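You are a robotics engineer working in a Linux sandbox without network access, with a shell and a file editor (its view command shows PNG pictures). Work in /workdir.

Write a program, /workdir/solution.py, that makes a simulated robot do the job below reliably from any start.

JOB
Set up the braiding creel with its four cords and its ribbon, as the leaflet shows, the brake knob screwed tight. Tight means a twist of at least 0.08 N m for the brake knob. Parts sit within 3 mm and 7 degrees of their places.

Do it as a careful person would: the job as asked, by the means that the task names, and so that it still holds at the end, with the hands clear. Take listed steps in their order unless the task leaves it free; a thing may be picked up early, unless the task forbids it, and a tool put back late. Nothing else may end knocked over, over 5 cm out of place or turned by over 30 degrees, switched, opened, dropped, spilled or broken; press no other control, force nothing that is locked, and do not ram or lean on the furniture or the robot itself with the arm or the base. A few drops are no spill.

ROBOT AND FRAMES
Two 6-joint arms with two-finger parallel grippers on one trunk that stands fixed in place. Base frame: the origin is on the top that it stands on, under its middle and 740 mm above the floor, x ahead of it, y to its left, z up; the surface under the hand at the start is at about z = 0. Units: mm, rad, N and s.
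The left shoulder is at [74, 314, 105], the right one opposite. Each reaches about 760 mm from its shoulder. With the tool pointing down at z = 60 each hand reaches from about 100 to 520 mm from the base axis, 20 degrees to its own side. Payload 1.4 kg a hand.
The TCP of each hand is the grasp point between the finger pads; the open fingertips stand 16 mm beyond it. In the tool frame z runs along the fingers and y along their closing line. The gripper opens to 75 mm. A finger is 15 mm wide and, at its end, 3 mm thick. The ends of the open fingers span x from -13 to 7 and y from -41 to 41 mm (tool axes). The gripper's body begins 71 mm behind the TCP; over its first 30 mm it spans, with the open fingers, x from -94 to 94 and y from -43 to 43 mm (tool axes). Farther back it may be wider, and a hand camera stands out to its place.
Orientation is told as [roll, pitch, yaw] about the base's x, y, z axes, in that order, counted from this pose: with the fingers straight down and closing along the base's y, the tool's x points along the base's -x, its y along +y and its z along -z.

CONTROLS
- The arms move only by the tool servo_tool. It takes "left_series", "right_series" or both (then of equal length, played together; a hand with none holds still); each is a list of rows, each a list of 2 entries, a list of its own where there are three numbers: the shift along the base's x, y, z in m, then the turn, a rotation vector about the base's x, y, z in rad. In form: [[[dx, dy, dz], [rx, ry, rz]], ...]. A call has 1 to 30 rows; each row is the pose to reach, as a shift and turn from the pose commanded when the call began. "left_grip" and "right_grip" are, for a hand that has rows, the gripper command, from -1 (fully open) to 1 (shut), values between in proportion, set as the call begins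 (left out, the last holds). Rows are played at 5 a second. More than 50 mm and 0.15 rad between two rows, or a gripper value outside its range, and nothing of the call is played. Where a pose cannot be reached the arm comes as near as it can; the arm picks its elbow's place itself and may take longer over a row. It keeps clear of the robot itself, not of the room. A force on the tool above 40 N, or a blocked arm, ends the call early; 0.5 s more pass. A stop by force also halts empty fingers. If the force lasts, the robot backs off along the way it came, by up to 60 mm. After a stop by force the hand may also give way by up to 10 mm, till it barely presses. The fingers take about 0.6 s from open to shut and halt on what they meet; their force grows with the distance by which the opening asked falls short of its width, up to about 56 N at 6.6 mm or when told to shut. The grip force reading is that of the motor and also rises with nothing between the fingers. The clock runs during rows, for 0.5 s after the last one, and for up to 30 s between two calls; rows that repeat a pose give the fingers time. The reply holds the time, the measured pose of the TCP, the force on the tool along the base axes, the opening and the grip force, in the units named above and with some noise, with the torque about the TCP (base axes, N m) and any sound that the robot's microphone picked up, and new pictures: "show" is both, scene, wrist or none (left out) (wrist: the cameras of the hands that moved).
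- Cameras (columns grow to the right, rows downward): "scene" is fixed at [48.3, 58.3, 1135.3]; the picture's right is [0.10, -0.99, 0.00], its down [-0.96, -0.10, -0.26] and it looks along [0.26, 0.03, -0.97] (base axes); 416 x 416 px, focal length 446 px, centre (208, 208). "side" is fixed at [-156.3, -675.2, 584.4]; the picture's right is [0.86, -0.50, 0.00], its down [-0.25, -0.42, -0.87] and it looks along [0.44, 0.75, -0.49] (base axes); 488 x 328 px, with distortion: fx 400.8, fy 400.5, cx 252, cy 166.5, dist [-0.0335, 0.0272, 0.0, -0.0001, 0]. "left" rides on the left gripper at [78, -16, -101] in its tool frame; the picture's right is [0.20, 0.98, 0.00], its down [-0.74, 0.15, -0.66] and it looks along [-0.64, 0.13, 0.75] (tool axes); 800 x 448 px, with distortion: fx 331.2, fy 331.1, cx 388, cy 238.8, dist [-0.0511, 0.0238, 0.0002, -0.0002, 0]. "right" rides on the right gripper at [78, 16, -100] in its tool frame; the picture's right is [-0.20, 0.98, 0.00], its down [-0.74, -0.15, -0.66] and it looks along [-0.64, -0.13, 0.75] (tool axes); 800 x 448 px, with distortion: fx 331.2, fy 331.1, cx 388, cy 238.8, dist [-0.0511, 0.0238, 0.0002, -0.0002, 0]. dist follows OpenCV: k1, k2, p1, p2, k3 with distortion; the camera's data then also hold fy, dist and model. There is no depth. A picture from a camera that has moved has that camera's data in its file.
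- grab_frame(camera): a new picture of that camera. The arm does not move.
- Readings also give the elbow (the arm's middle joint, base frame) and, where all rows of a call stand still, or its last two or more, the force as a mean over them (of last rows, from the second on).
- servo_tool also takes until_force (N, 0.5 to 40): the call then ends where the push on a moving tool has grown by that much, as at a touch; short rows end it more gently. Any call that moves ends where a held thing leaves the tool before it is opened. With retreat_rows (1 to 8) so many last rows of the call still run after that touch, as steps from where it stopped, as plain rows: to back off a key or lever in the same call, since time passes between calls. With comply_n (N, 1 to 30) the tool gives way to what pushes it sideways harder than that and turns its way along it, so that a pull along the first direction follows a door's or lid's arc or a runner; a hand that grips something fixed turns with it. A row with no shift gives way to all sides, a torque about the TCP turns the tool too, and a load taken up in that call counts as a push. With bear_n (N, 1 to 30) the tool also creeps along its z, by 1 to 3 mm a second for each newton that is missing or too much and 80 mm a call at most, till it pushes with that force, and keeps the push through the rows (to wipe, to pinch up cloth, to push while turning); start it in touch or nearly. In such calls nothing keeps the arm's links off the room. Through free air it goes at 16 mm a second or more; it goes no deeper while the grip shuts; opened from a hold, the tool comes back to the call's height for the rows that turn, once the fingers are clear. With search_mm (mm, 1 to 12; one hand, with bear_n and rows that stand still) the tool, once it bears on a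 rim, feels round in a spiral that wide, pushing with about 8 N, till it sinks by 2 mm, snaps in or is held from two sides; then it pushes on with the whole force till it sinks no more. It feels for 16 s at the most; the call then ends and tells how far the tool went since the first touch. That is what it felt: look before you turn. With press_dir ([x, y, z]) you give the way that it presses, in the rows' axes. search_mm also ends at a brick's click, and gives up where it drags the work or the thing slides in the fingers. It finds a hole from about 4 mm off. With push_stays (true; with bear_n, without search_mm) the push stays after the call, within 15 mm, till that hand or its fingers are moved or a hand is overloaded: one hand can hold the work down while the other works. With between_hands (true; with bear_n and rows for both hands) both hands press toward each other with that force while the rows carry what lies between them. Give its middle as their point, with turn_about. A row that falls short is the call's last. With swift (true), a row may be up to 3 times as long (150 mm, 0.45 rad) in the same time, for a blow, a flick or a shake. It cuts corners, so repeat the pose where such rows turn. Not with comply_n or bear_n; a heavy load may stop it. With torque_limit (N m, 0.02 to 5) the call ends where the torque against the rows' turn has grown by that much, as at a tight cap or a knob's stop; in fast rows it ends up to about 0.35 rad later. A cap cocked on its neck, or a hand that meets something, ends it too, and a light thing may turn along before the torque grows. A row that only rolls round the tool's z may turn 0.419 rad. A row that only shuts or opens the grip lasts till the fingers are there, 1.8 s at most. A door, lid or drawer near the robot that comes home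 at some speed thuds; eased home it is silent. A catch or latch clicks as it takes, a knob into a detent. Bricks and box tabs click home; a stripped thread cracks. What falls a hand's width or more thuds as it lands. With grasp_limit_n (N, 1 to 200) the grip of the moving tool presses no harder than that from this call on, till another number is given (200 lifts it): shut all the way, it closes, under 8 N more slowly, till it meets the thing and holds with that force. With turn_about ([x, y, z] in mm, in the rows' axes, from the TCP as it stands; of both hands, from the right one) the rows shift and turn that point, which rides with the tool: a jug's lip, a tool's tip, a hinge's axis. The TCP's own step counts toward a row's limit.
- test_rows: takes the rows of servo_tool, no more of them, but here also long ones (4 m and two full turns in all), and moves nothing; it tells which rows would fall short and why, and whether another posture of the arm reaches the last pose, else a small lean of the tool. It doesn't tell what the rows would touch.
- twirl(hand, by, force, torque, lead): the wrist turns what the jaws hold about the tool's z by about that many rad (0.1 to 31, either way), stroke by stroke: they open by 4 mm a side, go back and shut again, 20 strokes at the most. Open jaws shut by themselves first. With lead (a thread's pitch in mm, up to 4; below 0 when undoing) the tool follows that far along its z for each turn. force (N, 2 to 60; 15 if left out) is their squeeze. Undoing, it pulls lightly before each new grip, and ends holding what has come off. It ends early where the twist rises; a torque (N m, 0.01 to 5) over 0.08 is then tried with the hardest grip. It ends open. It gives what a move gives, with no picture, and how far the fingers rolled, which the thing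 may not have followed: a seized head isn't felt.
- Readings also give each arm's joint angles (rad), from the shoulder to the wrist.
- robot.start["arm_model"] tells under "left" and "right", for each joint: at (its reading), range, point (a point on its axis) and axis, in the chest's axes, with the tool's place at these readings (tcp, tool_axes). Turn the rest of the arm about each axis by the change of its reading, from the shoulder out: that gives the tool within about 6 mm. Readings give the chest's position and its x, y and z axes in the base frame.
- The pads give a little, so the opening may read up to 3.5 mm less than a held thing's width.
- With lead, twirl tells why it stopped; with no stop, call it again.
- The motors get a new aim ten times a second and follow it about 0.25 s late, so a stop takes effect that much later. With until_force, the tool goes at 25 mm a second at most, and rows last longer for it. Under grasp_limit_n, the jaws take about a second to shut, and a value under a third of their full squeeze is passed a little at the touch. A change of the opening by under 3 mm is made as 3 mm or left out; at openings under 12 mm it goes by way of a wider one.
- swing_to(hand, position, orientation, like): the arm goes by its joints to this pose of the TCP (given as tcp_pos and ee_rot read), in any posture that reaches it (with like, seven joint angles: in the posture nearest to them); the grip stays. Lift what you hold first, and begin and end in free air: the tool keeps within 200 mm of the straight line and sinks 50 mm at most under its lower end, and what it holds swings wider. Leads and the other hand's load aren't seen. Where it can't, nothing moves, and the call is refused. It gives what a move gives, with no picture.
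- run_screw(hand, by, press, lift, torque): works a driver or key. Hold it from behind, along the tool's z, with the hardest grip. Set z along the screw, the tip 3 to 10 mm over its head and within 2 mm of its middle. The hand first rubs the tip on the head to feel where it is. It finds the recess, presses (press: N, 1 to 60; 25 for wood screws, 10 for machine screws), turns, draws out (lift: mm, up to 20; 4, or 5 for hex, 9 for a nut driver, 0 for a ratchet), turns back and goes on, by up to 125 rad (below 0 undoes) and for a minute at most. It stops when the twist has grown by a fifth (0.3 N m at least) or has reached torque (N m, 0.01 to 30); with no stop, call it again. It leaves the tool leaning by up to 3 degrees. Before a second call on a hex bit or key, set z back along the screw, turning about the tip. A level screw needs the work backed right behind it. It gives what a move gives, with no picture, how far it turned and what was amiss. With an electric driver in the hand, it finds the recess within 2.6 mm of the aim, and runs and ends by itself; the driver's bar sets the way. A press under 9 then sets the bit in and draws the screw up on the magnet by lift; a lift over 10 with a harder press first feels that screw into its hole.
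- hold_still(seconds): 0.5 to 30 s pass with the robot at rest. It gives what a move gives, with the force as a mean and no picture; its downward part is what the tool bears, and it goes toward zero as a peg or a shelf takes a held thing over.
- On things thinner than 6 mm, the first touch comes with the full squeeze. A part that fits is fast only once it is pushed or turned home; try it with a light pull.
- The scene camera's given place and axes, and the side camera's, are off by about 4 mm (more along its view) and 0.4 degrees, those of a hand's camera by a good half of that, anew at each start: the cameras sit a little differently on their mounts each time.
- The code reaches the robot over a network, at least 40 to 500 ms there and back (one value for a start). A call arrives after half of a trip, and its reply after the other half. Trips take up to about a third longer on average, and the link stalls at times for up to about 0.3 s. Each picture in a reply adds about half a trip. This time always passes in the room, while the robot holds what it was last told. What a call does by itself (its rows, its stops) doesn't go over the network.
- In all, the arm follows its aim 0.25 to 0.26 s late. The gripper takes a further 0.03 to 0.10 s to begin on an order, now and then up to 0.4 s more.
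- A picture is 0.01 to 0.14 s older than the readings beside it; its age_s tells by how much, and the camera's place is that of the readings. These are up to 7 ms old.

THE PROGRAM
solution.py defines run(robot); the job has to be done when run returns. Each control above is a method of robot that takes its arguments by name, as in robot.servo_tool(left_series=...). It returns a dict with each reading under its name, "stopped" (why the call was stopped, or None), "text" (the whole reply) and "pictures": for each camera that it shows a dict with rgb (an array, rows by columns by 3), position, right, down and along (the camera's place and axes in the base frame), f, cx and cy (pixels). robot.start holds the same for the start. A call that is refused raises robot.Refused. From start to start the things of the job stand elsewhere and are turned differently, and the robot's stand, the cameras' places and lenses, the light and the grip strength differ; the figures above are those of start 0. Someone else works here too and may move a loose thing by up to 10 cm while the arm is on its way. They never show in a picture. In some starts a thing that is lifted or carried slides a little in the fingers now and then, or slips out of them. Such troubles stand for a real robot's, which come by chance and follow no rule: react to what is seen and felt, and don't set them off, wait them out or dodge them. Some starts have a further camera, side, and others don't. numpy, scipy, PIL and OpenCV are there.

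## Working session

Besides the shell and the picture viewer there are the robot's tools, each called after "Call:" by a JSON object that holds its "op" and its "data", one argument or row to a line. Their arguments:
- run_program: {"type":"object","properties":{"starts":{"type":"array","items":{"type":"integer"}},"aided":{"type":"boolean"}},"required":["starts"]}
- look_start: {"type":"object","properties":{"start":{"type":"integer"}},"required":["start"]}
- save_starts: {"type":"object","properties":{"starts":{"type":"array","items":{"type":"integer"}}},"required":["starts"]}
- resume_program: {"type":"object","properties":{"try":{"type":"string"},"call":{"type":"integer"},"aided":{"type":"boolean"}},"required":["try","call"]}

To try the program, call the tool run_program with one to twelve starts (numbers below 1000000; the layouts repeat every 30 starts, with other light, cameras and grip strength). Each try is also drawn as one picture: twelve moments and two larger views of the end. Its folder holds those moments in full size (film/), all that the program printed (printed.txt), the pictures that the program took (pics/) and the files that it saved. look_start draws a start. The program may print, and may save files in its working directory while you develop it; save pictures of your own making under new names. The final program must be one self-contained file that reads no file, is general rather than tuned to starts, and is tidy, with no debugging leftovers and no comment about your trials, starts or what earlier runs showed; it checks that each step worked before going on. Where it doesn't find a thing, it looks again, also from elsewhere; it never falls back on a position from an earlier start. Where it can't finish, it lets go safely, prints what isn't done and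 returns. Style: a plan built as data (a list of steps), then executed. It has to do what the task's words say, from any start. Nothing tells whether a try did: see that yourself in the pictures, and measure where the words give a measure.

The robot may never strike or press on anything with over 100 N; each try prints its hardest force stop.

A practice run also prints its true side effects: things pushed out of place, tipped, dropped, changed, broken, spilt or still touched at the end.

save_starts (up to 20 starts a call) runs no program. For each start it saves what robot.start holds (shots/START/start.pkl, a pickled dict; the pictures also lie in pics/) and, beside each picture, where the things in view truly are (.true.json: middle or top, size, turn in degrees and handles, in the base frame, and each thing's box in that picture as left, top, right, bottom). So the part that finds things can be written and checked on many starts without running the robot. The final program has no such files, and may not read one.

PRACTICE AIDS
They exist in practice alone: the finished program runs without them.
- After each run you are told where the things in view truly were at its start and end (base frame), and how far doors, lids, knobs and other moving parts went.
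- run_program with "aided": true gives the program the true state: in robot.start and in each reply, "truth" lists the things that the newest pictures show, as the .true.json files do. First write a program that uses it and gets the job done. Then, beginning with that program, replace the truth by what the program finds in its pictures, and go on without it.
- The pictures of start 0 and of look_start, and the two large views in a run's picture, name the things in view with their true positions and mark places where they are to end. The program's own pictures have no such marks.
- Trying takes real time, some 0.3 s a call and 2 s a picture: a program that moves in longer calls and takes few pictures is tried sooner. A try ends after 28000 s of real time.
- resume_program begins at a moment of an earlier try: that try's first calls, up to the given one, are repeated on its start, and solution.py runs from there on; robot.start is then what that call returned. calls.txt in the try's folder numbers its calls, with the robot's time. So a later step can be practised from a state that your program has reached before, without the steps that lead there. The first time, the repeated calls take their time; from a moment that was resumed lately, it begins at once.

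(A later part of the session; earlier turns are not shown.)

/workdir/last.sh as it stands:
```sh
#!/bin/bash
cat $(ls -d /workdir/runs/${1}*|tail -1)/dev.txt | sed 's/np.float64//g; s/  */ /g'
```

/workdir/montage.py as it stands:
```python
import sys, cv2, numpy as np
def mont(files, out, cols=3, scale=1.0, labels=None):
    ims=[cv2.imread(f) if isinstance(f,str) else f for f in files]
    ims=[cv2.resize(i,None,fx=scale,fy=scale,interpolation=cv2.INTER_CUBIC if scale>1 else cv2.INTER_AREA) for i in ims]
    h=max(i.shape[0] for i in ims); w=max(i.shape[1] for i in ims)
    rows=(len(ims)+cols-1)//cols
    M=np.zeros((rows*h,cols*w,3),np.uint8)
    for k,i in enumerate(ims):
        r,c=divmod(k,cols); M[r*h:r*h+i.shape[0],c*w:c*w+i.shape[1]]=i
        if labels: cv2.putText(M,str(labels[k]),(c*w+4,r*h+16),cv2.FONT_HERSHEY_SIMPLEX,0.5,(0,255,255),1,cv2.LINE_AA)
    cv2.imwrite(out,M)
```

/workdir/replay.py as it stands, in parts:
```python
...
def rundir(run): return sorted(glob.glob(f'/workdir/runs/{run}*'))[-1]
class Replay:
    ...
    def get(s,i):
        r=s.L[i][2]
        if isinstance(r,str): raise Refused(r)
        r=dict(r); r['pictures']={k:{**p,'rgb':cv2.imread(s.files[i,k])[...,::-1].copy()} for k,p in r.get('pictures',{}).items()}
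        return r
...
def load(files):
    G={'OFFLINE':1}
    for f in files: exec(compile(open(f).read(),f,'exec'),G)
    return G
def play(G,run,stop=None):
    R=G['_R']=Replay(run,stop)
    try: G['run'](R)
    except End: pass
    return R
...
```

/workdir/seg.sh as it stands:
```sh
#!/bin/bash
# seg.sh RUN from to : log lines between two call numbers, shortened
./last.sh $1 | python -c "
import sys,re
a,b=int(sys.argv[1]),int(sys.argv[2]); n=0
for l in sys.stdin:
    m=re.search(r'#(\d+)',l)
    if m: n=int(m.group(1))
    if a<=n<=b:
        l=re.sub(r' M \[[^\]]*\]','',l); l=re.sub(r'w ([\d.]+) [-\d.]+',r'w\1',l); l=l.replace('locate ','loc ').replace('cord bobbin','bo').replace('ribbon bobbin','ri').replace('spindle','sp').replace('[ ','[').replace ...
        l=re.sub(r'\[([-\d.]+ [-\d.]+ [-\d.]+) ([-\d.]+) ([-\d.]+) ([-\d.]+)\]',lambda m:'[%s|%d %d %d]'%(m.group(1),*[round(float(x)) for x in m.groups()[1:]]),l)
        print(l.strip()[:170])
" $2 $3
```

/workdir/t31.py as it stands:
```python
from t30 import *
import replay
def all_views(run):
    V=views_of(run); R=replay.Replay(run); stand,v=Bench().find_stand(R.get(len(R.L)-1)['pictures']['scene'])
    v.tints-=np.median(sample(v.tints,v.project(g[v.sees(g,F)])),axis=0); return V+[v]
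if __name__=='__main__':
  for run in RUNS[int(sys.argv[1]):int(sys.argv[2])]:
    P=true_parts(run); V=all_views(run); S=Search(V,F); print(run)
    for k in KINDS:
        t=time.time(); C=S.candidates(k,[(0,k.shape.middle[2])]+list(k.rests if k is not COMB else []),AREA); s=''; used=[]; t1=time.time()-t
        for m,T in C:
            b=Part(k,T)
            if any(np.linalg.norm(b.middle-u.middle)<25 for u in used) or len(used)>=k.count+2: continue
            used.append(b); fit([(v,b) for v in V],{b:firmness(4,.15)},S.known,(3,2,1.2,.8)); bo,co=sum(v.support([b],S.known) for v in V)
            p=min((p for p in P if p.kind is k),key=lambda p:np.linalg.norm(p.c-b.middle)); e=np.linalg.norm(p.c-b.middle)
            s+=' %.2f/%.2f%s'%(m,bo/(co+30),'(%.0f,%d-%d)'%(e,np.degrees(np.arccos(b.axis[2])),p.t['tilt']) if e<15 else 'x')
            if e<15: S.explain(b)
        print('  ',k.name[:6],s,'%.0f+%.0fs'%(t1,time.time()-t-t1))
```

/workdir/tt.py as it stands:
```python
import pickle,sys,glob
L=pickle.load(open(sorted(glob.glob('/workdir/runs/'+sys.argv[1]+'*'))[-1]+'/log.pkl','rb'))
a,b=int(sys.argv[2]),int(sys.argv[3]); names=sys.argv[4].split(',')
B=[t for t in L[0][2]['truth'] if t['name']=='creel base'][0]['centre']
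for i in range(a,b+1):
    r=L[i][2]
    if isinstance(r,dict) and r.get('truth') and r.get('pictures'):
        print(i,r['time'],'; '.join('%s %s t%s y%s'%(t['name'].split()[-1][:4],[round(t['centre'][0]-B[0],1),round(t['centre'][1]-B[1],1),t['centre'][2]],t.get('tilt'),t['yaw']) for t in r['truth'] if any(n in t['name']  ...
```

```bash
cd /workdir; python - <<'E'
import pickle
L=pickle.load(open('/workdir/runs/030_start73/log.pkl','rb'))
B=[t for t in L[0][2]['truth'] if t['name']=='creel base'][0]['centre']
last=None
for i in range(0,490):
    r=L[i][2]
    if r.get('pictures') and r.get('truth'):
        s='; '.join('%s t%s y%s'%([round(t['centre'][0]-B[0]),round(t['centre'][1]-B[1]),t['centre'][2]],t.get('tilt'),t['yaw']) for t in r['truth'] if 'spindle' in t['name'] and t['tilt']>20)
        if s: print(i,s if s!=last else '"',end=' | '); last=s
E
cat show.py replay.py; ls runs | grep 023 | wc -l; cat t34.py | head -40
```

```text
0 [149, 68, 17.0] t100 y60.0 | 8 " | 10 " | 12 " | 14 " | 16 " | 18 " | 21 " | 23 " | 25 " | 27 " | 29 " | 31 " | 33 " | 35 " | 37 " | 39 " | 42 " | 45 " | 48 " | 51 " | 54 " | 73 [149, 68, 17.0] t100 y61.0 | 76 " | 85 " | 88 " | 91 " | 95 " | 98 " | 102 " | 107 " | 112 " | 115 " | 118 " | 121 " | 129 " | 132 " | 135 " | 138 " | 147 " | 149 " | 151 " | 153 " | 155 " | 157 " | 160 " | 162 " | 164 " | 166 " | 168 " | 170 " | 172 " | 174 " | 176 " | 178 " | 181 " | 186 " | 188 " | 190 " | 192 " | 194 " | 196 " | 199 " | 201 " | 203 " | 205 " | 207 " | 209 " | 211 " | 213 " | 215 " | 217 " | 220 " | 223 " | 226 " | 229 " | 233 [149, 68, 17.0] t101 y61.0 | 238 " | 243 " | 249 " | 252 " | 255 " | 272 " | 291 [149, 68, 17.0] t101 y62.0 | 310 " | 329 [149, 68, 17.0] t101 y63.0 | 342 " | 344 " | 348 " | 352 " | 357 " | 359 " | 364 " | 368 " |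 371 " | 374 " | 382 " | 384 " | 387 " | 393 " | 396 " | 399 " | 407 " | 411 " | 415 " | 421 " | 424 " | 427 " | 435 " | 441 " | 443 " | 445 " | 447 " | 449 " | 451 " | 454 " | 456 " | 458 " | 460 " | 462 " | 464 " | 466 " | 468 " | 470 " | 472 " | 474 " | 476 " | 478 " | 480 " | 483 " | 486 [150, 68, 17.0] t101 y64.0 | 489 [-81, -122, 39.0] t95 y-51.0 | # usage: show.py RUN n1,n2,... [k] [cols] : replays a run and draws those looks with the model's edges
import sys,io,contextlib
from replay import *
run=sys.argv[1]; want=[int(a) for a in sys.argv[2].split(',')]; k=float(sys.argv[3]) if len(sys.argv)>3 else 1; cols=int(sys.argv[4]) if len(sys.argv)>4 else 2
G=load([rundir(run)+'/solution.py']); keepraw(G); ims=[]; B=G['Bench']; l0=B.look
def look(s,arm,*a,**kw):
    v=l0(s,arm,*a,**kw)
    if v.n in want:
        w,h=v.size/k; box=None if k<=1 else (388-w/2,250-h/2,388+w/2,250+h/2)
        ims.append(draw(v,s.bodies,s.bodies,k,box,label=v.n)[::-1,::-1].copy())
    return v
B.look=look
with contextlib.redirect_stdout(io.StringIO()): play(G,run,max(want)+1)
mont(ims,'v/a.png',cols)
import glob,pickle,cv2,numpy as np,os,sys
from montage import mont
class Refused(Exception): pass
class End(BaseException): pass
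def rundir(run): return sorted(glob.glob(f'/workdir/runs/{run}*'))[-1]
class Replay:
    Refused=Refused
    def __init__(s,run,stop=None):
        s.dir=rundir(run); s.L=pickle.load(open(s.dir+'/log.pkl','rb')); s.i=0; s.stop=stop; s.files={}
        for cam in ('left','right','scene','side'):
            F=sorted(glob.glob(f'{s.dir}/pics/*_{cam}.png'),key=lambda f:int(os.path.basename(f).split('_')[0]))
            I=[i for i,l in enumerate(s.L) if isinstance(l[2],dict) and cam in l[2].get('pictures',{})]
            if len(F)!=len(I): print('pictures',cam,len(F),len(I))
            s.files.update({(i,cam):f for i,f in zip(I,F)})
        s.start=s.get(0)
    def get(s,i):
        r=s.L[i][2]
        if isinstance(r,str): raise Refused(r)
        r=dict(r); r['pictures']={k:{**p,'rgb':cv2.imread(s.files[i,k])[...,::-1].copy()} for k,p in r.get('pictures',{}).items()}
        return r
    def __getattr__(s,name):
        def call(**kw):
            s.i+=1
            if s.i>=len(s.L) or (s.stop and s.i>s.stop): raise End()
            if s.L[s.i][0]!=name or s.L[s.i][1].get('show')!=kw.get('show'): print('DIVERGED at',s.i,s.L[s.i][0],name); raise End()
            return s.get(s.i)
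        return call
def load(files):
    G={'OFFLINE':1}
    for f in files: exec(compile(open(f).read(),f,'exec'),G)
    return G
def play(G,run,stop=None):
    R=G['_R']=Replay(run,stop)
    try: G['run'](R)
    except End: pass
    return R
def draw(view,bodies,others=(),k=1,box=None,gamma=.7,label=None):
    im=np.clip(getattr(view,'raw',view.rgb),0,255); im=(255*(im/255)**gamma).astype(np.uint8)[...,::-1]
    x0,y0,x1,y1=[int(v) for v in box] if box is not None else (0,0,*view.size)
    x0=max(x0,0);y0=max(y0,0)
    im=cv2.resize(np.ascontiguousarray(im[y0:y1,x0:x1]),None,fx=k,fy=k,interpolation=cv2.INTER_CUBIC)
    for i,b in enumerate(bodies):
        _,uv,_=view.outline(b,others)
        for u in (uv-[x0,y0]+.5)*k-.5: cv2.circle(im,tuple((u*16).round().astype(int)),12 if k>1.5 else 6,[(0,255,0),(255,0,255),(0,255,255),(255,255,0)][i%4],-1,cv2.LINE_AA,4)
    if label is not None: cv2.putText(im,str(label),(4,16),0,.5,(0,255,255),1,cv2.LINE_AA)
    return im
def keepraw(G):
    V=G['View']; i0=V.__init__
    def init(s,p): i0(s,p); s.raw=p['rgb']; s.n=G['_R'].i if '_R' in G else 0
    V.__init__=init
10
from t31 import *
for i in range(30):
    T=truth(i); b=[t for t in T if t['name']=='creel base'][0]; l=[t for t in T if t['name']=='leaflet']
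    if l: l=l[0]; print(i,apply(inverse(pose([*b['centre'][:2],0],turn(np.radians(b['yaw'])*Z))),l['centre']).round(),l['yaw']-b['yaw'],end='; ')
print(l)
def sheet(w,h,lean,d):
    s=Shape(); top=np.array([h*np.sin(lean),0,h*np.cos(lean)]); a,b=np.array([0,w,d]),np.array([0,-w,d]); return s.line(a,a+top,b+top,b,a).enclose(np.array([a,b+top]))
ims=[]
for run in ('023_start50','023_start37'):
    V=all_views(run); best=[]
    for w in (200,205,210,215):
      for lean in (.4,.5,.6):
        B=Body(sheet(w,297,lean,2),pose((183,-60,0))); fit([(v,B) for v in V],{B:firmness((15,15,3),(.002,.1,.03))},F,(12,8,5,3,2,1)); bo,co=sum(v.support([B],F) for v in V); best.append((bo/co,w,lean+turn_of(B.T[:3,:3])[1],B))
    s,w,lean,B=max(best,key=lambda b:b[0]); print(s,w,lean,B.p,turn_of(B.T[:3,:3]))
    ims+=[draw(V[i],[B],F,.8,None,V[i].raw)[::-1,::-1] for i in (5,10)]
mont(ims,'v/a.png',2)
```

```bash
cd /workdir; ./seg.sh 028*start39 506 560 | grep -v "^loc" | cut -c1-140 | head -60;  python tt.py 028_start39 506 640 comb,base | cut -c1-120
```

```text
#506 miss [0.1 -1.8 1.8|-2 5 -2] F [0.6 -0.7 -0.5] w7.6 [-0.1 -53.9 51.6]
look r #507 [0.4 -0.6 -0.2|-1 2 -1] 362/442 held 101/112 [0. -54.9 51.2]err [-1.8 0.2 1.2] tilt 0/0
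#508 miss [0.8 -1.6 -0.9|-1 4 -2] F [1.4 -0.3 1.3] w7.6 [0.6 -53.8 49.]
#509 miss [0.6 -1.2 -0.7|-2 1 -6] F [-0.7 -2.0 -0.4] w7.6 [0.5 -53.5 49.3]
#510 miss [0.9 -0.7 -0.|1 -1 -6] F [-1.4 -2.0 -1.0] w7.6 [0.9 -52.8 50.]
#511 miss [0.2 -0.7 6.8|1 -5 -2] F [0.8 1.9 3.2] w7.6 [0.4 -52.7 45.]
look r #512 [0.1 -0.3 0.6|0 1 0] 346/420 held 81/88 [0.4 -53.1 45.3]err [-1.7 -0.1 0.3] tilt 1/0
#514 miss [-0.7 1.2 0.4|1 -3 4] F [-2.0 -3.0 -1.5] w7.6 [-0.6 -50.6 55.5]
#515 miss [-1.6 0.9 -0.8|0 3 3] F [2.0 2.2 0.9] w7.6 [-1.7 -51. 49.1]
look r #516 [-0.8 0.2 -0.1|-1 0 3] 345/437 held 103/117 [-2.3 -50.4 48.9]err [-3.2 0.6 1.9] tilt 0/0
#517 miss [-1.2 0.9 -0.3|0 0 7] F [-2.1 -2.8 -0.5] w7.6 [-1.3 -50.8 49.7]
#518 miss [-1.1 0.8 0.6|1 -1 -2] F [-0.9 -0.1 -2.0] w7.6 [-1.1 -51.2 50.6]
#519 miss [-1. 1.1 0.3|0 -2 -2] F [-2.6 -2.0 -1.3] w7.6 [-1. -51. 50.3]
#520 miss [-1. 0.8 6.9|4 -5 2] F [1.4 1.2 2.7] w7.6 [-0.8 -50.9 45.1]
look r #521 [-0. -0.2 0.3|1 0 0] 347/425 held 85/94 [-0.7 -51.1 45.4]err [-2.8 -0.2 0.4] tilt 1/0
#523 miss [-1.8 1.1 1.|4 -1 5] F [-1.1 -2.4 -1.1] w7.6 [-1.8 -50.6 56.]
#524 miss [-2.1 -0.3 -1.1|-6 3 6] F [-0.1 -0.4 1.6] w7.6 [-2.2 -52.3 48.8]
look r #525 [-0.4 -0. -0.|0 -1 1] 352/426 held 109/119 [-2.4 -52.3 48.8]err [-3.3 -0.2 1.8] tilt 0/0
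#526 miss [-0.9 1.4 2.|4 1 2] F [-2.0 -3.7 -1.7] w7.6 [-0.9 -50.5 52.]
#527 miss [-1.1 0.8 1.9|1 2 1] F [0.9 1.0 -0.1] w7.6 [-1.2 -51.1 51.8]
#528 miss [-0.7 0.4 1.9|-1 -1 4] F [-0.1 1.5 0.5] w7.6 [-0.7 -51.5 51.9]
#529 miss [-0.9 0.3 8.1|4 -4 2] F [-0.1 2.9 3.6] w7.6 [-0.7 -51.5 46.2]
#531 miss [-0.5 0.6 1.3|2 -3 6] F [-2.0 -2.2 -0.8] w7.6 [1. -51.2 56.4]
#532 miss [0.1 1. 2.1|1 -1 2] F [0.6 1.8 0.5] w7.6 [1.5 -50.9 52.1]
#533 miss [0.1 1.1 2.1|1 -1 2] F [0.8 2.0 -0.5] w7.6 [1.5 -50.8 52.1]
#534 miss [0.1 1. 2.1|1 -1 2] F [1.7 1.4 0.6] w7.6 [1.5 -50.9 52.1]
#535 miss [-1.2 -0.6 -2.9|-7 4 2] F [1.9 2.5 1.1] w7.6 [0.1 -52.8 46.9]
#536 miss [-1.3 -0.4 6.7|7 -6 1] F [0.4 1.7 3.2] w7.6 [0.4 -52.1 44.9]
#538 miss [0.1 0.6 1.2|6 -5 1] F [-1.2 -1.6 -0.9] w7.6 [-1.1 -52.4 56.3]
#539 miss [-0.2 -0.2 1.1|0 -3 3] F [-0.3 0.2 0.7] w7.6 [-1.5 -53.3 51.2]
#540 miss [0.1 1.1 6.6|14 -8 -2] F [0.5 3.1 3.2] w7.6 [-1. -51.7 44.9]
#542 miss [-0.5 -1.7 1.2|4 -1 -3] F [-1.8 -2.3 -1.4] w7.6 [-0.3 -51.5 56.2]
#543 miss [-0.5 -1.8 0.7|1 1 -1] F [0.2 -1.8 0.8] w7.6 [-0.4 -51.6 50.7]
#544 miss [-0.4 -1.7 0.1|-1 3 -2] F [-1.7 -1.8 -1.2] w7.6 [-0.3 -51.6 50.]
#545 miss [0.2 -1. 0.7|-1 1 -2] F [-1.4 -1.5 -1.0] w7.6 [0.4 -50.9 50.6]
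#546 miss [-0.1 -1. 0.6|0 4 -1] F [-0.9 -1.8 -0.5] w7.6 [-0.1 -50.9 50.4]
#547 miss [0.1 -0.9 5.5|-3 -7 -2] F [0.3 1.8 3.0] w7.6 [0.5 -50.9 43.8]
#549 miss [-2.6 1. -0.7|-5 -1 5] F [-1.4 -1.4 -1.0] w7.6 [-1.1 -52.9 54.3]
#550 miss [-1.9 0.7 -0.4|-2 4 6] F [1.9 1.5 1.3] w7.6 [-0.5 -53.1 49.4]
#551 miss [-1. 1.1 -1.5|-1 2 2] F [0.7 0.6 -0.6] w7.6 [0.4 -52.8 48.4]
#552 miss [-1. 0.9 -1.4|-1 2 4] F [1.5 3.6 0.5] w7.6 [0.4 -52.9 48.5]
#553 miss [-1. 0.5 1.7|-1 0 2] F [-1.4 0.1 -1.1] w7.6 [0.5 -53.4 51.7]
#554 miss [-0.6 1.7 5.1|11 -7 3] F [0.9 1.1 2.4] w7.6 [1.1 -51.8 43.3]
#556 miss [0.9 -0.8 -0.2|0 -1 -1] F [-1.9 -2.6 -1.9] w7.6 [-1.7 -52.4 54.8]
#557 miss [0.9 -1.2 0.|-1 4 -4] F [2.9 1.3 0.0] w7.6 [-1.9 -52.9 49.9]
#558 miss [0.8 -1.1 -3.|-3 4 -5] F [0.9 0.8 0.2] w7.6 [-2. -52.9 46.9]
#559 miss [0.6 -0.9 -2.8|-3 4 -4] F [0.8 0.6 -0.6] w7.6 [-2.1 -52.6 47.]
#560 miss [0.5 -0.8 -2.7|-3 4 -4] F [0.1 0.5 0.2] w7.6 [-2.2 -52.5 47.2]
507 1138.9 base [0.0, 1.0, 61.0] t0 y0.0; comb [2.0, -55.0, 77.0] t0 y-180.0
512 1146.0 base [0.0, 1.0, 61.0] t0 y0.0; comb [2.0, -53.0, 72.0] t1 y-180.0
516 1151.4 base [0.0, 1.0, 61.0] t0 y0.0; comb [1.0, -51.0, 74.0] t0 y-179.0
521 1158.6 base [0.0, 1.0, 61.0] t0 y0.0; comb [2.0, -51.0, 72.0] t1 y-180.0
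525 1164.2 base [0.0, 1.0, 61.0] t0 y0.0; comb [1.0, -52.0, 74.0] t0 y-180.0
621 1299.1 base [0.0, 1.0, 61.0] t0 y0.0; comb [0.0, -52.0, 60.0] t0 y-180.0
625 1316.1 base [0.0, 1.0, 61.0] t0 y0.0; comb [0.0, -52.0, 60.0] t0 y-180.0
627 1323.4 base [0.0, 1.0, 61.0] t0 y0.0; comb [0.0, -52.0, 60.0] t0 y-180.0
629 1330.5 base [0.0, 1.0, 61.0] t0 y0.0; comb [0.0, -52.0, 60.0] t0 y-180.0Traceback (most recent call last):
  File "/workdir/tt.py", line 6, in <module>
    r=L[i][2]
      ~^^^
IndexError: list index out of range
```

```bash
cd /workdir; ./seg.sh 030*start82 366 460 | grep -v "^loc" | cut -c1-170 | head -64;  python tt.py 030_start82 366 385 spindle,base | cut -c1-250
```

```text
#366 slide [1.1 1.3 -4.9|15 -12 -6] F [1.5 1.5 2.0] w8.6 [-112.6 -10.1 27.2]
#367 slide [0.7 2.5 -4.9|29 -2 -8] F [-2.0 2.3 1.3] w8.6 [-111.7 -9.9 27.2]
#368 slide [-1.4 0.8 -6.4|25 7 -12] F [-5.4 -2.2 1.5] w8.6 [-110.8 -9.1 25.7]
=== entered #368 sp calls 18 inject [-2.6 -0.3 0.]
#369 miss [-0.2 0.1 1.5|-1 -5 -4] F [-3.1 -1.4 2.0] w8.6 [-111.8 -12. 21.2]
#370 miss [0.3 -0.1 5.3|7 -3 -9] F [-4.9 -2.9 4.5] w8.6 [-111.5 -11.7 20.8]
#371 grip F [0.6 0.5 0.4] w25.5 [-110.6 -11.6 16.5]
#372 servo_tool: stops so far: 1 the hardest at 40 N | stopped in row 2 (left hand): the force on the tool passed its limit at 40 N (the readings are from after the stop)
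===== TROUBLE #372 the left arm was stopped: stopped in row 2 (left hand): the force on the tool passed its limit at 40 N (the readings are from after the stop); the comm
#373 swing_to: stops so far: 1 the hardest at 40 N None
#374 servo_tool: stops so far: 1 the hardest at 40 N None
#374 grip F [-0.3 -0.3 0.3] w25.5
#375 servo_tool: heard: thud | stops so far: 1 the hardest at 40 N None
#376 servo_tool: stops so far: 1 the hardest at 40 N None
#377 servo_tool: stops so far: 1 the hardest at 40 N None
#378 servo_tool: stops so far: 1 the hardest at 40 N None
#379 servo_tool: stops so far: 1 the hardest at 40 N None
look l #379 [-1.9 -0.2 1.7|1 -6 3] 316/512
#380 servo_tool: stops so far: 1 the hardest at 40 N None
#381 servo_tool: stops so far: 1 the hardest at 40 N None
look l #381 [0.1 -0.4 0.2|-1 -6 1] 252/352
#382 servo_tool: stops so far: 1 the hardest at 40 N None
#383 servo_tool: stops so far: 1 the hardest at 40 N None
look l #383 UNPLACED [0. 0. 0.|0 0 0] 254/439
#384 servo_tool: stops so far: 1 the hardest at 40 N None
#385 servo_tool: stops so far: 1 the hardest at 40 N None
look l #385 [-0.3 -2.4 1.4|2 5 3] 367/606
#386 servo_tool: stops so far: 1 the hardest at 40 N None
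#387 servo_tool: stops so far: 1 the hardest at 40 N None
look l #387 [0.4 0.7 -0.7|-3 1 -1] 287/431
#388 servo_tool: stops so far: 1 the hardest at 40 N None
#389 servo_tool: stops so far: 1 the hardest at 40 N None
look l #389 [-0.3 0.6 -0.1|1 1 1] 223/302
#390 servo_tool: stops so far: 1 the hardest at 40 N None
#391 servo_tool: stops so far: 1 the hardest at 40 N None
#392 servo_tool: stops so far: 1 the hardest at 40 N None
look r #392 [2.9 -0. -2.2|0 6 0] 350/480
#393 servo_tool: stops so far: 1 the hardest at 40 N None
#394 servo_tool: stops so far: 1 the hardest at 40 N None
look r #394 [0.9 -0.2 -0.9|5 -2 -7] 296/407
#395 servo_tool: stops so far: 1 the hardest at 40 N None
#396 servo_tool: stops so far: 1 the hardest at 40 N None
look r #396 [1.4 0.5 0.3|11 -3 1] 376/479
#397 servo_tool: stops so far: 1 the hardest at 40 N None
#398 servo_tool: stops so far: 1 the hardest at 40 N None
look r #398 [0.7 -2.2 -2.1|-6 0 0] 340/482
#399 servo_tool: stops so far: 1 the hardest at 40 N None
#400 servo_tool: stops so far: 1 the hardest at 40 N None
look r #400 [-1. -0.9 -1.1|0 -2 1] 283/444
#401 servo_tool: stops so far: 1 the hardest at 40 N None
#402 servo_tool: stops so far: 1 the hardest at 40 N None
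look r #402 [-1.4 1.7 -0.9|0 4 2] 187/214
#403 servo_tool: stops so far: 1 the hardest at 40 N None
seated bobbin 92/385 e knob 48/267 e disc 70/249 pindle 42/312 pindle 81/361 pindle 43/312
leads comb 12 0.69[70 -336 35] t0 0.31[147 -519 22] t32 0.09[127 -516 27] t0
leads ri 12 0.36[-52 429 9] t0 0.31[-77 434 9] t0 0.29[-1 12 78] t1
leads brake knob 12 0.21[1 16 110] t0
leads brake disc 12 0.44[-217 -569 20] t53 0.27[-168 -560 20] t59 0.27[-231 -557 18] t48
leads bo 12 0.80[-33 302 34] t0 0.80[-32 302 34] t0 0.79[-33 302 34] t0 0.79[-33 302 34] t0 0.79[-33 302 34] t0 0.78[-33 302 34] t0
leads sp 12 0.64[-36 -114 19] t97 0.35[59 40 62] t1 0.32[31 74 19] t97 0.30[-133 -11 75] t0 0.28[-150 -49 19] t97 0.28[55 42 75] t0
leads ri 12 0.36[-52 429 9] t0 0.31[-77 434 9] t0 0.29[-1 12 78] t1
#405 servo_tool: stops so far: 1 the hardest at 40 N None
#406 servo_tool: stops so far: 1 the hardest at 40 N None
look l #406 [-0.2 0.1 -0.3|0 1 0] 71/73
379 932.1 base [-18.0, 7.0, 61.0] t0 y4.0; spin [-39.0, -111.0, 19.0] t97 y34.0; spin [-87.0, 42.0, 59.0] t0 y-33.0; spin [-129.0, -14.0, 59.0] t0 y109.0; spin [51.0, 46.0, 66.0] t11 y34.0
381 937.7 base [-18.0, 7.0, 61.0] t0 y4.0; spin [-39.0, -111.0, 19.0] t97 y34.0; spin [-87.0, 42.0, 59.0] t0 y-33.0; spin [-129.0, -14.0, 59.0] t0 y109.0; spin [51.0, 46.0, 66.0] t11 y34.0
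383 944.2 base [-18.0, 7.0, 61.0] t0 y4.0; spin [-39.0, -111.0, 19.0] t97 y34.0; spin [-87.0, 42.0, 59.0] t0 y-33.0; spin [-129.0, -14.0, 59.0] t0 y109.0; spin [51.0, 46.0, 66.0] t11 y34.0
385 949.7 base [-18.0, 7.0, 61.0] t0 y4.0; spin [-39.0, -111.0, 19.0] t97 y34.0; spin [-87.0, 42.0, 59.0] t0 y-33.0; spin [-129.0, -14.0, 59.0] t0 y109.0; spin [51.0, 46.0, 66.0] t11 y34.0
```

```bash
cd /workdir; for r in 67 69 73 80 82 93; do ./last.sh 030*start$r* | grep -B14 "=== entered.*knob" | grep -E "regard|miss|slide" | tail -5 | sed -E 's/ M \[[^]]*\]//; s/w [0-9. ]+//' | cut -c1-150; echo; done; ./seg.sh 030*start73 248 272 | grep -v "^loc" | cut -c1-130 | head -40; python tt.py 030_start73 248 300 knob
```

```text
 #168 miss [-0. 0.1 -1.4 2.7 3.2 -2. ] F [1.3, -0.2, -0.1] [ -0.1 15.1 117.6]
 regard [ 0.1 15.2 117.2] err [ 0.2 0.2 -0.3] tilt 0/0
 #170 miss [ 0.3 0.1 -2.1 1.7 2.3 0.7] F [2.3, -0.7, -0.6] [ 0.2 15.1 114.9]
 #171 miss [-0.1 0.4 -1.7 3.1 4.1 -1.1] F [1.9, -0.1, -0.5] [ -0.2 15.5 113.2]
 #172 miss [-0.5 0. 0.6 -0.3 2.8 0.5] F [1.7, 0.6, 1.5] [ -0.6 15. 109.2]


 #265 slide [-4.1 1.6 1.1 2. 2. 1.3] F [1.5, -2.1, 3.5] [ -1.9 17.4 113.1]
 #266 slide [-0.4 -0.3 1.3 -2.1 -8.6 0.6] F [1.9, -0.4, 2.3] [ -2.2 17.1 113.3]
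 #267 slide [ 0.1 2.6 0.7 -2.1 -6.8 -1.5] F [-2.4, 2.6, 0.7] [ -2.4 16.7 112.7]
 #268 slide [-4.2 4.6 0.8 9.8 10.9 2.7] F [-1.7, 0.1, 1.6] [ -2.1 17. 112.8]
 #269 slide [-2.9 -0. -2. 2.3 4.6 -0.8] F [1.1, -2.5, 2.3] [ -0. 16. 110.]

 #230 miss [ 0.3 1.4 -0.3 6. 2.4 -1. ] F [1.5, -1.5, -0.6] [ 0.3 16.5 118.7]
 regard [ 0.3 16.5 118.5] err [-0.7 0.4 -0. ] tilt 0/0
 #232 miss [ 0.7 0. 1.1 3.9 -3.5 1.1] F [2.7, 0.0, 0.5] [ 0.7 15.1 118.1]
 #233 miss [ 0.5 0.5 -0.4 1.9 1.5 0.4] F [1.6, -1.2, -1.0] [ 0.5 15.5 114.6]
 #234 miss [-0.8 -0.2 1.3 0.4 -1.3 -1.4] F [2.5, 1.0, 1.3] [ -0.8 14.8 109.9]

 #166 miss [-0.3 -0. -0.7 0.7 0.5 0.7] F [1.2, -0.1, -0.5] [ -0.3 15. 118.3]
 regard [ 0.1 15. 118.2] err [-0.9 -0. -0.3] tilt 0/0
 #168 miss [-0. -0.4 0.8 0.4 -1. 0.6] F [0.6, -0.9, 0.0] [ 0. 14.6 117.8]
 #169 miss [-0.3 0.1 -0.2 1.5 2.7 -1.3] F [2.1, -1.0, -0.8] [ -0.3 15.1 114.8]
 #170 miss [-1.2 -0.4 0.8 1.7 -1.4 -3.2] F [1.9, -0.3, 0.8] [ -1.2 14.7 109.4]

 #143 miss [-0.2 -0.2 -2.1 -0. 6.5 -0.4] F [2.0, -1.2, -0.2] [ -0.3 14.8 116.9]
 regard [ 0. 14.8 116.6] err [-1.5 -0.2 0.1] tilt 0/0
 #145 miss [ 0.9 0.2 -1.6 3.8 1.7 1. ] F [2.0, -1.2, -0.2] [ 0.9 15.3 115.4]
 #146 miss [0.8 0.6 0.1 1.2 3. 2.6] F [2.5, -1.5, 0.2] [ 0.8 15.7 115.1]
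 #147 miss [-0.9 1. 1.7 -1.6 2.1 2.3] F [1.7, -0.6, 1.7] [ -0.9 16. 110.3]

#248 grip F [-1.2 0.6 0.8] w31.3
look l #249 [0.3 0.2 0.4|0 -1 -1] 393/550 held 42/70 [-8.3 -116.7 11.1]err [-0.3 1.3 1.6] tilt 0/0
regard [-8.6 -116.9 10.2] err [-0.6 1.1 0.7] tilt 0/0
look l #252 [-0.3 -0.6 -1.4|0 -2 1] 549/592 held 50/69 [-4.3 21.4 117.9]err [-0. 0.2 0.4] tilt 2/2
regard [-4.4 21.3 117.7] err [-0.1 0.1 0.2] tilt 2/2
#253 miss [-0.1 3. 5.5|-2 -9 9] F [-0.5 -0.1 -1.8] w31.3 [0.1 18. 127.5]
#254 miss [-2.6 2. -5.2|13 17 2] F [-0.9 -0.1 -0.6] w31.3 [-3. 17.3 113.8]
look l #255 [-0. 0.6 -0.4|0 -3 1] 552/595 held 52/69 [-2.7 17.8 113.2]err [-0.6 0.6 -0.3] tilt 1/1
regard [-2.8 17.6 113.2] err [-0.7 0.5 -0.3] tilt 1/1
#256 miss [0.4 1. 1.7|2 -6 3] F [0.0 1.1 -1.7] w31.3 [0.5 16.1 118.7]
#257 miss [-2.7 2.1 -1.8|11 12 1] F [-1.2 0.7 3.1] w31.3 [-2.9 17.3 113.2]
#258 miss [-2.5 3. 5.|5 2 4] F [1.4 0.0 3.0] w31.3 [-2.5 18.1 113.6]
#259 slide [-2. 2.3 0.8|4 1 1] F [-2.7 3.2 1.6] w31.3 [-3. 17. 112.8]
#260 slide [-3.8 2.9 0.8|6 4 1] F [-2.6 1.7 0.4] w31.3 [-2.9 16.8 112.8]
#261 slide [-3.5 1.9 1.2|3 -1 3] F [2.3 -2.1 3.3] w31.3 [-2.1 17.4 113.2]
#262 slide [-1.3 0.6 1.|-1 -11 -1] F [2.1 1.2 3.5] w31.3 [-2.4 17.2 113.]
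#263 slide [-0.9 2.4 0.5|1 -4 0] F [-2.4 2.7 1.1] w31.3 [-2.6 16.8 112.5]
#264 slide [-3.7 4.1 0.6|7 6 0] F [-2.7 0.6 1.4] w31.3 [-2.1 17.3 112.6]
#265 slide [-4.1 1.6 1.1|2 2 1] F [1.5 -2.1 3.5] w31.3 [-1.9 17.4 113.1]
#266 slide [-0.4 -0.3 1.3|-2 -9 1] F [1.9 -0.4 2.3] w31.3 [-2.2 17.1 113.3]
#267 slide [0.1 2.6 0.7|-2 -7 -2] F [-2.4 2.6 0.7] w31.3 [-2.4 16.7 112.7]
#268 slide [-4.2 4.6 0.8|10 11 3] F [-1.7 0.1 1.6] w31.3 [-2.1 17. 112.8]
#269 slide [-2.9 -0. -2.|2 5 -1] F [1.1 -2.5 2.3] w31.3 [-0. 16. 110.]
=== entered #269 brake knob calls 20 inject [0. 0. 0.]
#270 miss [-0.2 1.4 0.8|-9 12 9] F [2.3 0.2 -1.0] w31.3
#271 grip F [2.0 -1.2 1.7] w48.3
look l #272 [-1.2 -0.5 -0.5|2 -4 3] 445/477
249 640.8 knob [-8.0, -118.0, 20.0] t0 y-63.0
252 648.0 knob [-4.0, 21.0, 128.0] t2 y-48.0
255 652.1 knob [-2.0, 17.0, 124.0] t1 y-48.0
272 679.5 knob [0.0, 15.0, 120.0] t0 y-146.0
291 747.8 knob [0.0, 15.0, 118.0] t0 y-9.0
```

```bash
cd /workdir; cat > t41.py <<'E'
import pickle,sys,numpy as np,io,contextlib
from replay import *
np.set_printoptions(precision=1,suppress=True,linewidth=200)
run=sys.argv[1]; a,b=int(sys.argv[2]),int(sys.argv[3])
G=load([rundir(run)+'/solution.py']); A=G['Arm']; f0=A.follow; out=[]
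def follow(s,path,*p,**k):
    q0=s.q; t0=s.trim.copy()
    try: f0(s,path,*p,**k)
    finally:
        n=G['_R'].i
        if a<=n<=b and s.side=='left': out.append('#%d q %s move %s miss %s trim- %s trim+ %s'%(n,np.round(s.q*100).astype(int),((path[-1]-q0)*1e3).round().astype(int),((s.q-path[-1])*1e3).round().astype(int),(t0[0]*1e3).round().astype(int),(t0[1]*1e3).round().astype(int)))
A.follow=follow
with contextlib.redirect_stdout(io.StringIO()): play(G,run,b)
print('\n'.join(out))
E
python t41.py 030_start73 100 260 | sed 's/  */ /g; s/\[ /[/g' | awk -F'[# ]' '($2<126 || $2>230)'
```

```text
#106 q [91 72 108 120 155 13] move [2106 1129 -711 -249 -16 123] miss [3 -4 -5 -5 -16 4] trim- [-4 1 -2 4 5 -4] trim+ [-2 0 0 2 -3 -1]
#108 q [90 72 110 120 157 12] move [-8 5 7 3 17 -6] miss [-5 -3 10 -1 -5 -5] trim- [-4 1 -1 6 8 -4] trim+ [-3 1 0 2 -3 -2]
#109 q [90 72 110 120 157 12] move [5 4 -10 1 5 4] miss [-3 -5 12 1 -3 -4] trim- [-2 1 -1 6 8 -2] trim+ [-3 3 -3 2 -1 -2]
#110 q [90 72 109 120 157 12] move [3 5 -12 -1 3 4] miss [-3 -1 -5 2 0 -1] trim- [-2 1 -4 6 8 -2] trim+ [-2 5 -3 2 0 -1]
#111 q [91 73 120 108 157 13] move [4 9 114 -119 0 2] miss [-2 -4 1 1 -1 3] trim- [-2 1 -2 6 8 -2] trim+ [0 5 -3 2 0 -1]
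#113 q [91 74 120 108 157 12] move [5 4 14 -18 -1 -5] miss [-1 1 -6 7 0 -3] trim- [-2 1 -2 5 8 -2] trim+ [0 7 -4 2 0 -1]
#116 q [91 73 113 117 157 11] move [-1 -9 -81 89 0 -1] miss [-3 5 2 1 1 -1] trim- [-2 1 -2 2 8 -1] trim+ [1 7 -1 2 0 -1]
#117 q [48 46 118 139 156 -5] move [-422 -270 53 216 -19 -163] miss [-2 0 5 4 10 -4] trim- [-2 1 -2 2 8 -1] trim+ [1 7 -1 2 0 -1]
#119 q [48 46 120 137 156 -5] move [0 -6 18 -15 -11 5] miss [1 3 -6 5 6 0] trim- [-1 1 -2 2 5 1] trim+ [1 6 -3 0 0 -1]
#120 q [48 46 122 136 156 -5] move [-1 -6 21 -18 -5 0] miss [-1 5 -3 2 5 -1] trim- [-1 0 -2 0 3 1] trim+ [1 6 -1 0 0 0]
#122 q [48 46 122 135 155 -5] move [1 -7 11 -8 -5 -1] miss [0 5 -5 0 -1 1] trim- [-1 -2 -2 0 1 1] trim+ [1 6 1 0 0 0]
#123 q [48 46 123 134 155 -5] move [0 -7 15 -9 1 -1] miss [0 8 -9 5 1 1] trim- [-1 -4 -2 -1 1 1] trim+ [1 6 3 0 0 0]
#124 q [48 44 130 128 155 -5] move [0 -14 61 -52 -1 -1] miss [0 -2 6 -9 -2 -4] trim- [-1 -8 -2 -3 1 1] trim+ [1 6 6 0 0 0]
#125 q [48 44 133 125 155 -5] move [0 -1 27 -21 2 4] miss [1 0 10 -14 1 1] trim- [-1 -8 -2 -3 1 1] trim+ [1 6 6 0 0 0]
#237 q [77 75 102 124 155 -3] move [1941 1167 -788 -208 -41 -45] miss [13 -23 16 -8 -6 0] trim- [0 -2 -1 9 7 14] trim+ [9 -1 5 6 -10 7]
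#239 q [75 75 102 124 155 -2] move [-15 23 -18 11 9 4] miss [-1 -23 19 -9 -3 0] trim- [0 -2 -4 12 10 14] trim+ [5 2 5 6 -10 7]
#240 q [76 75 102 124 155 -3] move [1 23 -19 9 3 -1] miss [0 -23 19 -9 -3 0] trim- [1 -2 -7 12 10 14] trim+ [5 5 5 9 -9 7]
#241 q [76 75 102 124 156 -2] move [0 23 -19 9 3 0] miss [0 -24 23 -11 1 1] trim- [1 -2 -10 12 10 14] trim+ [5 9 5 12 -8 7]
#242 q [76 76 116 112 155 -2] move [1 26 98 -111 -1 0] miss [1 -15 35 -3 -1 0] trim- [1 -2 -13 12 10 14] trim+ [5 12 5 15 -8 7]
#244 q [76 76 116 110 155 -2] move [2 16 -22 -9 0 1] miss [-2 -14 23 -7 -1 -1] trim- [1 -2 -13 13 10 14] trim+ [5 15 2 15 -8 7]
#245 q [76 76 115 110 156 -3] move [2 14 -23 7 0 0] miss [1 -13 21 -10 1 -1] trim- [1 -2 -17 16 10 14] trim+ [6 18 2 15 -8 7]
#246 q [76 77 114 112 155 -2] move [-1 13 -21 10 -1 1] miss [-1 -1 5 6 1 1] trim- [1 -2 -20 16 10 14] trim+ [6 21 2 18 -8 7]
#247 q [76 77 114 111 156 -2] move [1 1 -5 -6 -1 -1] miss [2 -2 6 -4 2 2] trim- [1 -2 -22 16 10 14] trim+ [6 22 2 16 -8 7]
#250 q [76 75 107 118 155 -2] move [-1 -5 -87 92 0 -1] miss [0 -18 18 -8 1 0] trim- [1 -2 -24 18 10 14] trim+ [6 22 2 16 -8 7]
#251 q [48 47 119 139 156 -4] move [-275 -283 95 200 2 -14] miss [-10 4 26 5 4 -4] trim- [1 -2 -24 18 10 14] trim+ [6 22 2 16 -8 7]
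#253 q [48 45 118 138 156 -4] move [7 -6 -10 -18 -6 -1] miss [-6 -12 -5 8 3 2] trim- [4 -2 -24 18 10 16] trim+ [6 20 -1 14 -8 7]
#254 q [48 47 122 135 156 -4] move [6 9 21 -22 -3 -2] miss [1 4 16 1 5 1] trim- [4 1 -22 14 8 16] trim+ [9 20 -1 14 -8 7]
#256 q [48 46 121 135 156 -4] move [0 -4 -10 -6 -6 -1] miss [-1 -5 1 -1 5 2] trim- [4 1 -22 14 7 16] trim+ [8 18 -4 14 -8 7]
#257 q [48 46 122 134 156 -4] move [1 4 10 -8 -5 -1] miss [0 0 8 7 4 1] trim- [4 3 -22 14 5 16] trim+ [8 18 -4 14 -8 7]
#258 q [48 45 124 133 156 -4] move [0 -4 24 -35 -4 0] miss [-3 -8 -8 20 3 1] trim- [4 3 -22 12 3 16] trim+ [8 18 -7 14 -8 7]
#259 q [48 45 125 133 156 -4] move [5 7 -4 -7 -3 1] miss [-1 -9 10 2 3 -1] trim- [4 3 -22 12 3 16] trim+ [8 18 -7 14 -8 7]
#260 q [48 45 124 133 156 -4] move [1 18 -24 2 -3 1] miss [-1 -14 18 2 3 0] trim- [4 3 -22 12 3 16] trim+ [8 18 -7 14 -8 7]
```

```bash
cd /workdir; ./last.sh 030*start73 | awk '/===== #233/,/#253/' | grep -v locate | cut -c1-170; python - <<'E'
import pickle
L=pickle.load(open('/workdir/runs/030_start73/log.pkl','rb'))
for i in range(233,251): r=L[i][2]; print(i,list(L[i][1])[:1],r['left_joint angles'],r['left_tcp_pos'],r['right_joint angles'][:2],r['right_tcp_pos'])
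E
```

```text
===== #233 brake knob L t8 p32 r-2/-2 c1.4 [ -8 -117 9]>[ 0 15 102] seat 0s
 look l #238 [-0.9 -0.4 1.2 -2.8 1.1 -7.3] 363/454 
 #239 miss [ -1. 1. 4.9 -11.2 -6.9 1.5] F [-0.3, 1.5, -1.6] M [-0.03, 0.01, -0.01] w 49.4 0.1 
 #240 miss [ -1.6 0.4 5. -11.2 -6.9 -1.4] F [0.3, -0.2, 0.1] M [-0.03, 0.02, 0.03] w 49.4 0.1 
 #241 miss [-1. 1.3 4.7 -8.5 -9.8 1.2] F [-1.0, 1.6, -0.4] M [-0.04, 0.01, 0.0] w 49.4 0.0 
 #242 miss [-5.9 4.7 -2.5 11.6 13.7 0.1] F [-0.3, 0.7, 0.4] M [-0.01, -0.01, 0.01] w 49.4 0.0 
 look l #243 [ 1. 1.5 -0.4 0.9 -1.1 2.3] 417/579 
 #244 miss [-1.8 2.8 0.2 0.9 1.6 1.4] F [-2.1, 2.6, -0.8] M [0.01, 0.0, -0.04] w 49.4 0.0 
 #245 miss [-1.7 1.2 0.5 -0.9 -3. -2.3] F [-1.4, 2.5, 0.4] M [-0.03, 0.01, 0.03] w 49.4 0.1 
 #246 miss [-1.6 2.2 -0.5 7. 6.4 2.4] F [-1.4, 2.7, -1.0] M [-0.03, -0.02, 0.0] w 49.4 0.0 
 #247 miss [-0.7 -0.1 -0.5 1.2 -1.4 1. ] F [-2.0, 2.2, -0.5] M [-0.02, 0.0, 0.03] w 49.4 0.0 
 #248 grip F [-1.2, 0.6, 0.8] M [-0.03, -0.02, 0.01] w 31.3 28.9 
 look l #249 [ 0.3 0.2 0.4 0.2 -1.1 -0.6] 393/550 held 42/70 [ -8.3 -116.7 11.1]err [-0.3 1.3 1.6] tilt 0/0
 regard [ -8.6 -116.9 10.2] err [-0.6 1.1 0.7] tilt 0/0
 look l #252 [-0.3 -0.6 -1.4 0.1 -2.3 1. ] 549/592 held 50/69 [ -4.3 21.4 117.9]err [-0. 0.2 0.4] tilt 2/2
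 regard [ -4.4 21.3 117.7] err [-0.1 0.1 0.2] tilt 2/2
 #253 miss [-0.1 3. 5.5 -1.6 -8.9 8.7] F [-0.5, -0.1, -1.8] M [0.02, 0.03, -0.01] w 31.3 28.4 [ 0.1 18. 127.5]
233 ['show'] [-1.187, -0.398, 0.0, 1.785, 1.47, 1.595, -0.014] [120.2, 462.1, 208.8] [0.716, 0.55] [378.6, -13.0, 62.2]
234 ['right_series'] [-1.189, -0.398, 0.0, 1.787, 1.47, 1.595, -0.014] [120.0, 462.0, 208.7] [-0.995, -0.337] [171.2, -460.5, 204.5]
235 ['right_series'] [-1.189, -0.398, 0.0, 1.787, 1.47, 1.595, -0.014] [119.9, 462.0, 208.6] [-1.197, -0.421] [125.2, -451.7, 203.3]
236 ['left_grip'] [0.775, 0.684, 0.0, 1.007, 1.251, 1.548, -0.065] [375.1, -9.3, 95.5] [-1.197, -0.421] [124.8, -451.4, 202.9]
237 ['left_grip'] [0.775, 0.737, 0.0, 1.007, 1.25, 1.55, -0.065] [374.8, -9.4, 73.9] [-1.197, -0.421] [124.8, -451.3, 202.9]
238 ['show'] [0.775, 0.737, 0.0, 1.007, 1.25, 1.55, -0.065] [374.8, -9.4, 73.8] [-1.197, -0.421] [124.7, -451.3, 202.8]
239 ['left_series'] [0.756, 0.737, 0.0, 1.005, 1.255, 1.555, -0.059] [380.6, -1.7, 73.7] [-1.199, -0.421] [124.6, -451.3, 202.7]
240 ['left_series'] [0.761, 0.737, 0.0, 1.007, 1.253, 1.555, -0.059] [378.8, -3.6, 73.8] [-1.199, -0.421] [124.6, -451.2, 202.7]
241 ['left_series'] [0.759, 0.737, 0.0, 1.005, 1.255, 1.559, -0.061] [379.4, -2.7, 73.5] [-1.199, -0.421] [124.6, -451.2, 202.6]
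242 ['left_series'] [0.763, 0.747, 0.0, 1.143, 1.136, 1.559, -0.059] [374.3, 0.1, 35.0] [-1.199, -0.421] [124.5, -451.1, 202.5]
243 ['show'] [0.763, 0.747, 0.0, 1.145, 1.134, 1.559, -0.059] [374.6, -0.2, 34.9] [-1.199, -0.421] [124.4, -451.1, 202.5]
244 ['left_series'] [0.763, 0.75, 0.0, 1.141, 1.121, 1.557, -0.058] [377.5, -3.3, 34.2] [-1.199, -0.422] [124.4, -451.1, 202.4]
245 ['left_series'] [0.766, 0.75, 0.0, 1.136, 1.121, 1.557, -0.059] [377.4, -4.6, 34.6] [-1.201, -0.422] [124.3, -451.0, 202.4]
246 ['left_series'] [0.759, 0.761, 0.0, 1.124, 1.136, 1.557, -0.056] [378.7, -2.4, 33.6] [-1.201, -0.422] [124.3, -451.0, 202.3]
247 ['left_series'] [0.763, 0.761, 0.0, 1.124, 1.124, 1.559, -0.058] [379.9, -4.8, 33.6] [-1.201, -0.422] [124.2, -451.0, 202.2]
248 ['grasp_limit_n'] [0.761, 0.761, 0.0, 1.124, 1.115, 1.557, -0.059] [381.8, -6.3, 33.5] [-1.201, -0.422] [124.2, -450.9, 202.1]
249 ['show'] [0.761, 0.761, 0.0, 1.124, 1.115, 1.557, -0.059] [381.8, -6.3, 33.5] [-1.201, -0.422] [124.2, -450.9, 202.1]
250 ['left_series'] [0.759, 0.738, 0.0, 1.054, 1.201, 1.557, -0.059] [380.6, -4.4, 60.8] [-1.201, -0.422] [124.0, -450.8, 201.9]
```

```bash
cd /workdir; for r in 028*start35 028*start37 028*start39 030*start73 030*start93; do echo $r; ./last.sh $r | grep -A8 "===== #.* comb R" | grep miss | head -3 | cut -c1-70; done; python - <<'E'
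import pickle,numpy as np
L=pickle.load(open('/workdir/runs/030_start73/log.pkl','rb'))
for i in (138,139,140,141,142,143,337,338,339,340,341): r=L[i][2]; print(i,L[i][0],list(L[i][1])[:1],r['left_joint angles'],r['right_joint angles'], r['left_contact_force'],r['right_contact_force'])
print(L[140][2]['text'][-700:])
E
```

```text
028*start35
 #427 miss [-0.7 -0.8 -0.9 -1.9 3. -3.2] F [-2.0, -0.6, 0.1] M [0.06, 
 #428 miss [-0.1 -0.5 1.6 -0.6 -2.5 -1.9] F [-0.3, -0.1, 0.2] M [-0.01
 #430 miss [ 0.1 -0.4 0.8 -1. -3.5 -2.3] F [0.0, -0.6, 0.8] M [-0.08, 
028*start37
028*start39
 #497 miss [-1.9 -0.5 0.5 -2.2 0.4 0.9] F [-1.4, 0.4, 0.6] M [0.04, 0.
 #499 miss [-0.6 -0.8 0.9 0.4 1.8 -2.6] F [-0.1, -0.1, 0.2] M [-0.01, 
030*start73
 #676 miss [-0.4 -1.7 0.8 1.6 0.3 -6.6] F [0.1, -1.1, 0.4] M [0.01, 0.
 #677 miss [ 0.5 -0.7 1.8 0.9 2.4 -4.9] F [-0.2, -0.1, 1.1] M [0.02, 0
 #679 miss [-0.1 -0.8 1.3 -2.6 1.4 -4.5] F [-0.8, 0.2, 1.2] M [0.03, 0
030*start93
 #570 miss [ -2.7 -5.5 -0.9 12.2 13.2 -10.5] F [0.9, -0.5, 0.0] M [-0.
 #571 miss [ 1.9 -3.7 2.6 12.6 -6.2 -8. ] F [-0.1, 1.0, -0.2] M [-0.02
 #572 miss [-3.9 -1.6 -4.6 11.6 16.2 -2.7] F [1.8, 0.1, 1.1] M [0.01, 
138 servo_tool ['show'] [-1.196, -0.41, 0.0, 1.801, 1.47, 1.595, -0.019] [0.021, 0.777, 0.0, 1.107, 1.124, 1.562, 0.061] [0.1, 0.2, 0.2] [-2.7, -0.6, 1.4]
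139 servo_tool ['right_series'] [-1.196, -0.41, 0.0, 1.801, 1.47, 1.595, -0.019] [0.021, 0.775, 0.0, 1.009, 1.223, 1.562, 0.061] [0.2, 0.1, 0.1] [0.8, -0.6, -2.3]
140 servo_tool ['right_series'] [-1.196, -0.41, 0.0, 1.803, 1.47, 1.595, -0.019] [0.021, 0.607, 0.0, 1.007, 1.223, 1.56, 0.061] [0.6, 1.1, 0.9] [3.1, -0.2, 0.4]
141 swing_to ['hand'] [-1.196, -0.41, 0.0, 1.801, 1.47, 1.597, -0.019] [0.019, 0.607, 0.0, 1.007, 1.223, 1.56, 0.061] [-0.2, -0.6, 0.6] [-0.8, 1.2, 0.2]
142 servo_tool ['right_grip'] [-1.196, -0.41, 0.0, 1.803, 1.47, 1.597, -0.019] [0.019, 0.607, 0.0, 1.007, 1.223, 1.56, 0.061] [0.1, -0.4, 0.2] [1.5, 0.1, -0.2]
143 servo_tool ['right_grip'] [-1.196, -0.41, 0.0, 1.803, 1.47, 1.597, -0.019] [0.019, 0.607, 0.0, 1.007, 1.223, 1.56, 0.061] [0.9, 0.0, 0.3] [0.8, 0.8, 0.3]
337 servo_tool ['grasp_limit_n'] [0.435, 0.414, 0.0, 1.3, 1.457, 1.716, 1.581] [-1.208, -0.428, 0.0, 1.836, 1.478, 1.557, 0.058] [1.8, -1.4, -1.2] [-0.5, -0.2, 0.4]
338 servo_tool ['torque_limit'] [0.497, 0.443, 0.0, 1.262, 1.316, 1.515, -0.358] [-1.208, -0.428, 0.0, 1.836, 1.478, 1.557, 0.058] [-0.9, 0.8, -0.8] [1.0, 0.0, 0.4]
339 servo_tool ['left_grip'] [0.497, 0.443, 0.0, 1.262, 1.316, 1.517, -0.339] [-1.208, -0.428, 0.0, 1.836, 1.478, 1.557, 0.058] [-0.1, 0.9, -0.1] [-0.9, 0.3, -0.8]
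340 servo_tool ['left_series'] [0.499, 0.483, 0.0, 1.061, 1.478, 1.515, -0.311] [-1.208, -0.428, 0.0, 1.836, 1.478, 1.557, 0.058] [-2.5, 1.0, -1.9] [0.2, 0.2, 0.2]
341 swing_to ['hand'] [0.499, 0.483, 0.0, 1.059, 1.484, 1.517, -0.305] [-1.208, -0.428, 0.0, 1.836, 1.478, 1.557, 0.058] [-1.3, 0.4, -1.5] [-1.3, -0.1, -0.5]
]
left_width: 53.5
left_finger_force: 0.0
left_joint angles: [-1.196, -0.41, 0.0, 1.803, 1.47, 1.595, -0.019]
left_elbow: [29.0, 220.0, 346.9]
right_tcp_pos: [507.6, -286.2, 128.7]
right_ee_rot: [0.03, -0.302, -0.044]
right_contact_force: [3.1, -0.2, 0.4]
right_moment: [0.03, 0.06, -0.04]
right_width: 0.0
right_finger_force: 0.1
right_joint angles: [0.021, 0.607, 0.0, 1.007, 1.223, 1.56, 0.061]
right_elbow: [230.9, -296.2, 322.1]
right joints allow a turn about the tool's z of: [1.92, -2.094]
chest position: [0.1, -0.1, 104.9]
chest axes: [[1.0, 0.0, 0.0], [0.0, 1.0, 0.0], [0.0, 0.0, 1.0]]
stopped in row 5 (right hand): the held thing left the tool; the commanded pose is now the measured one
```

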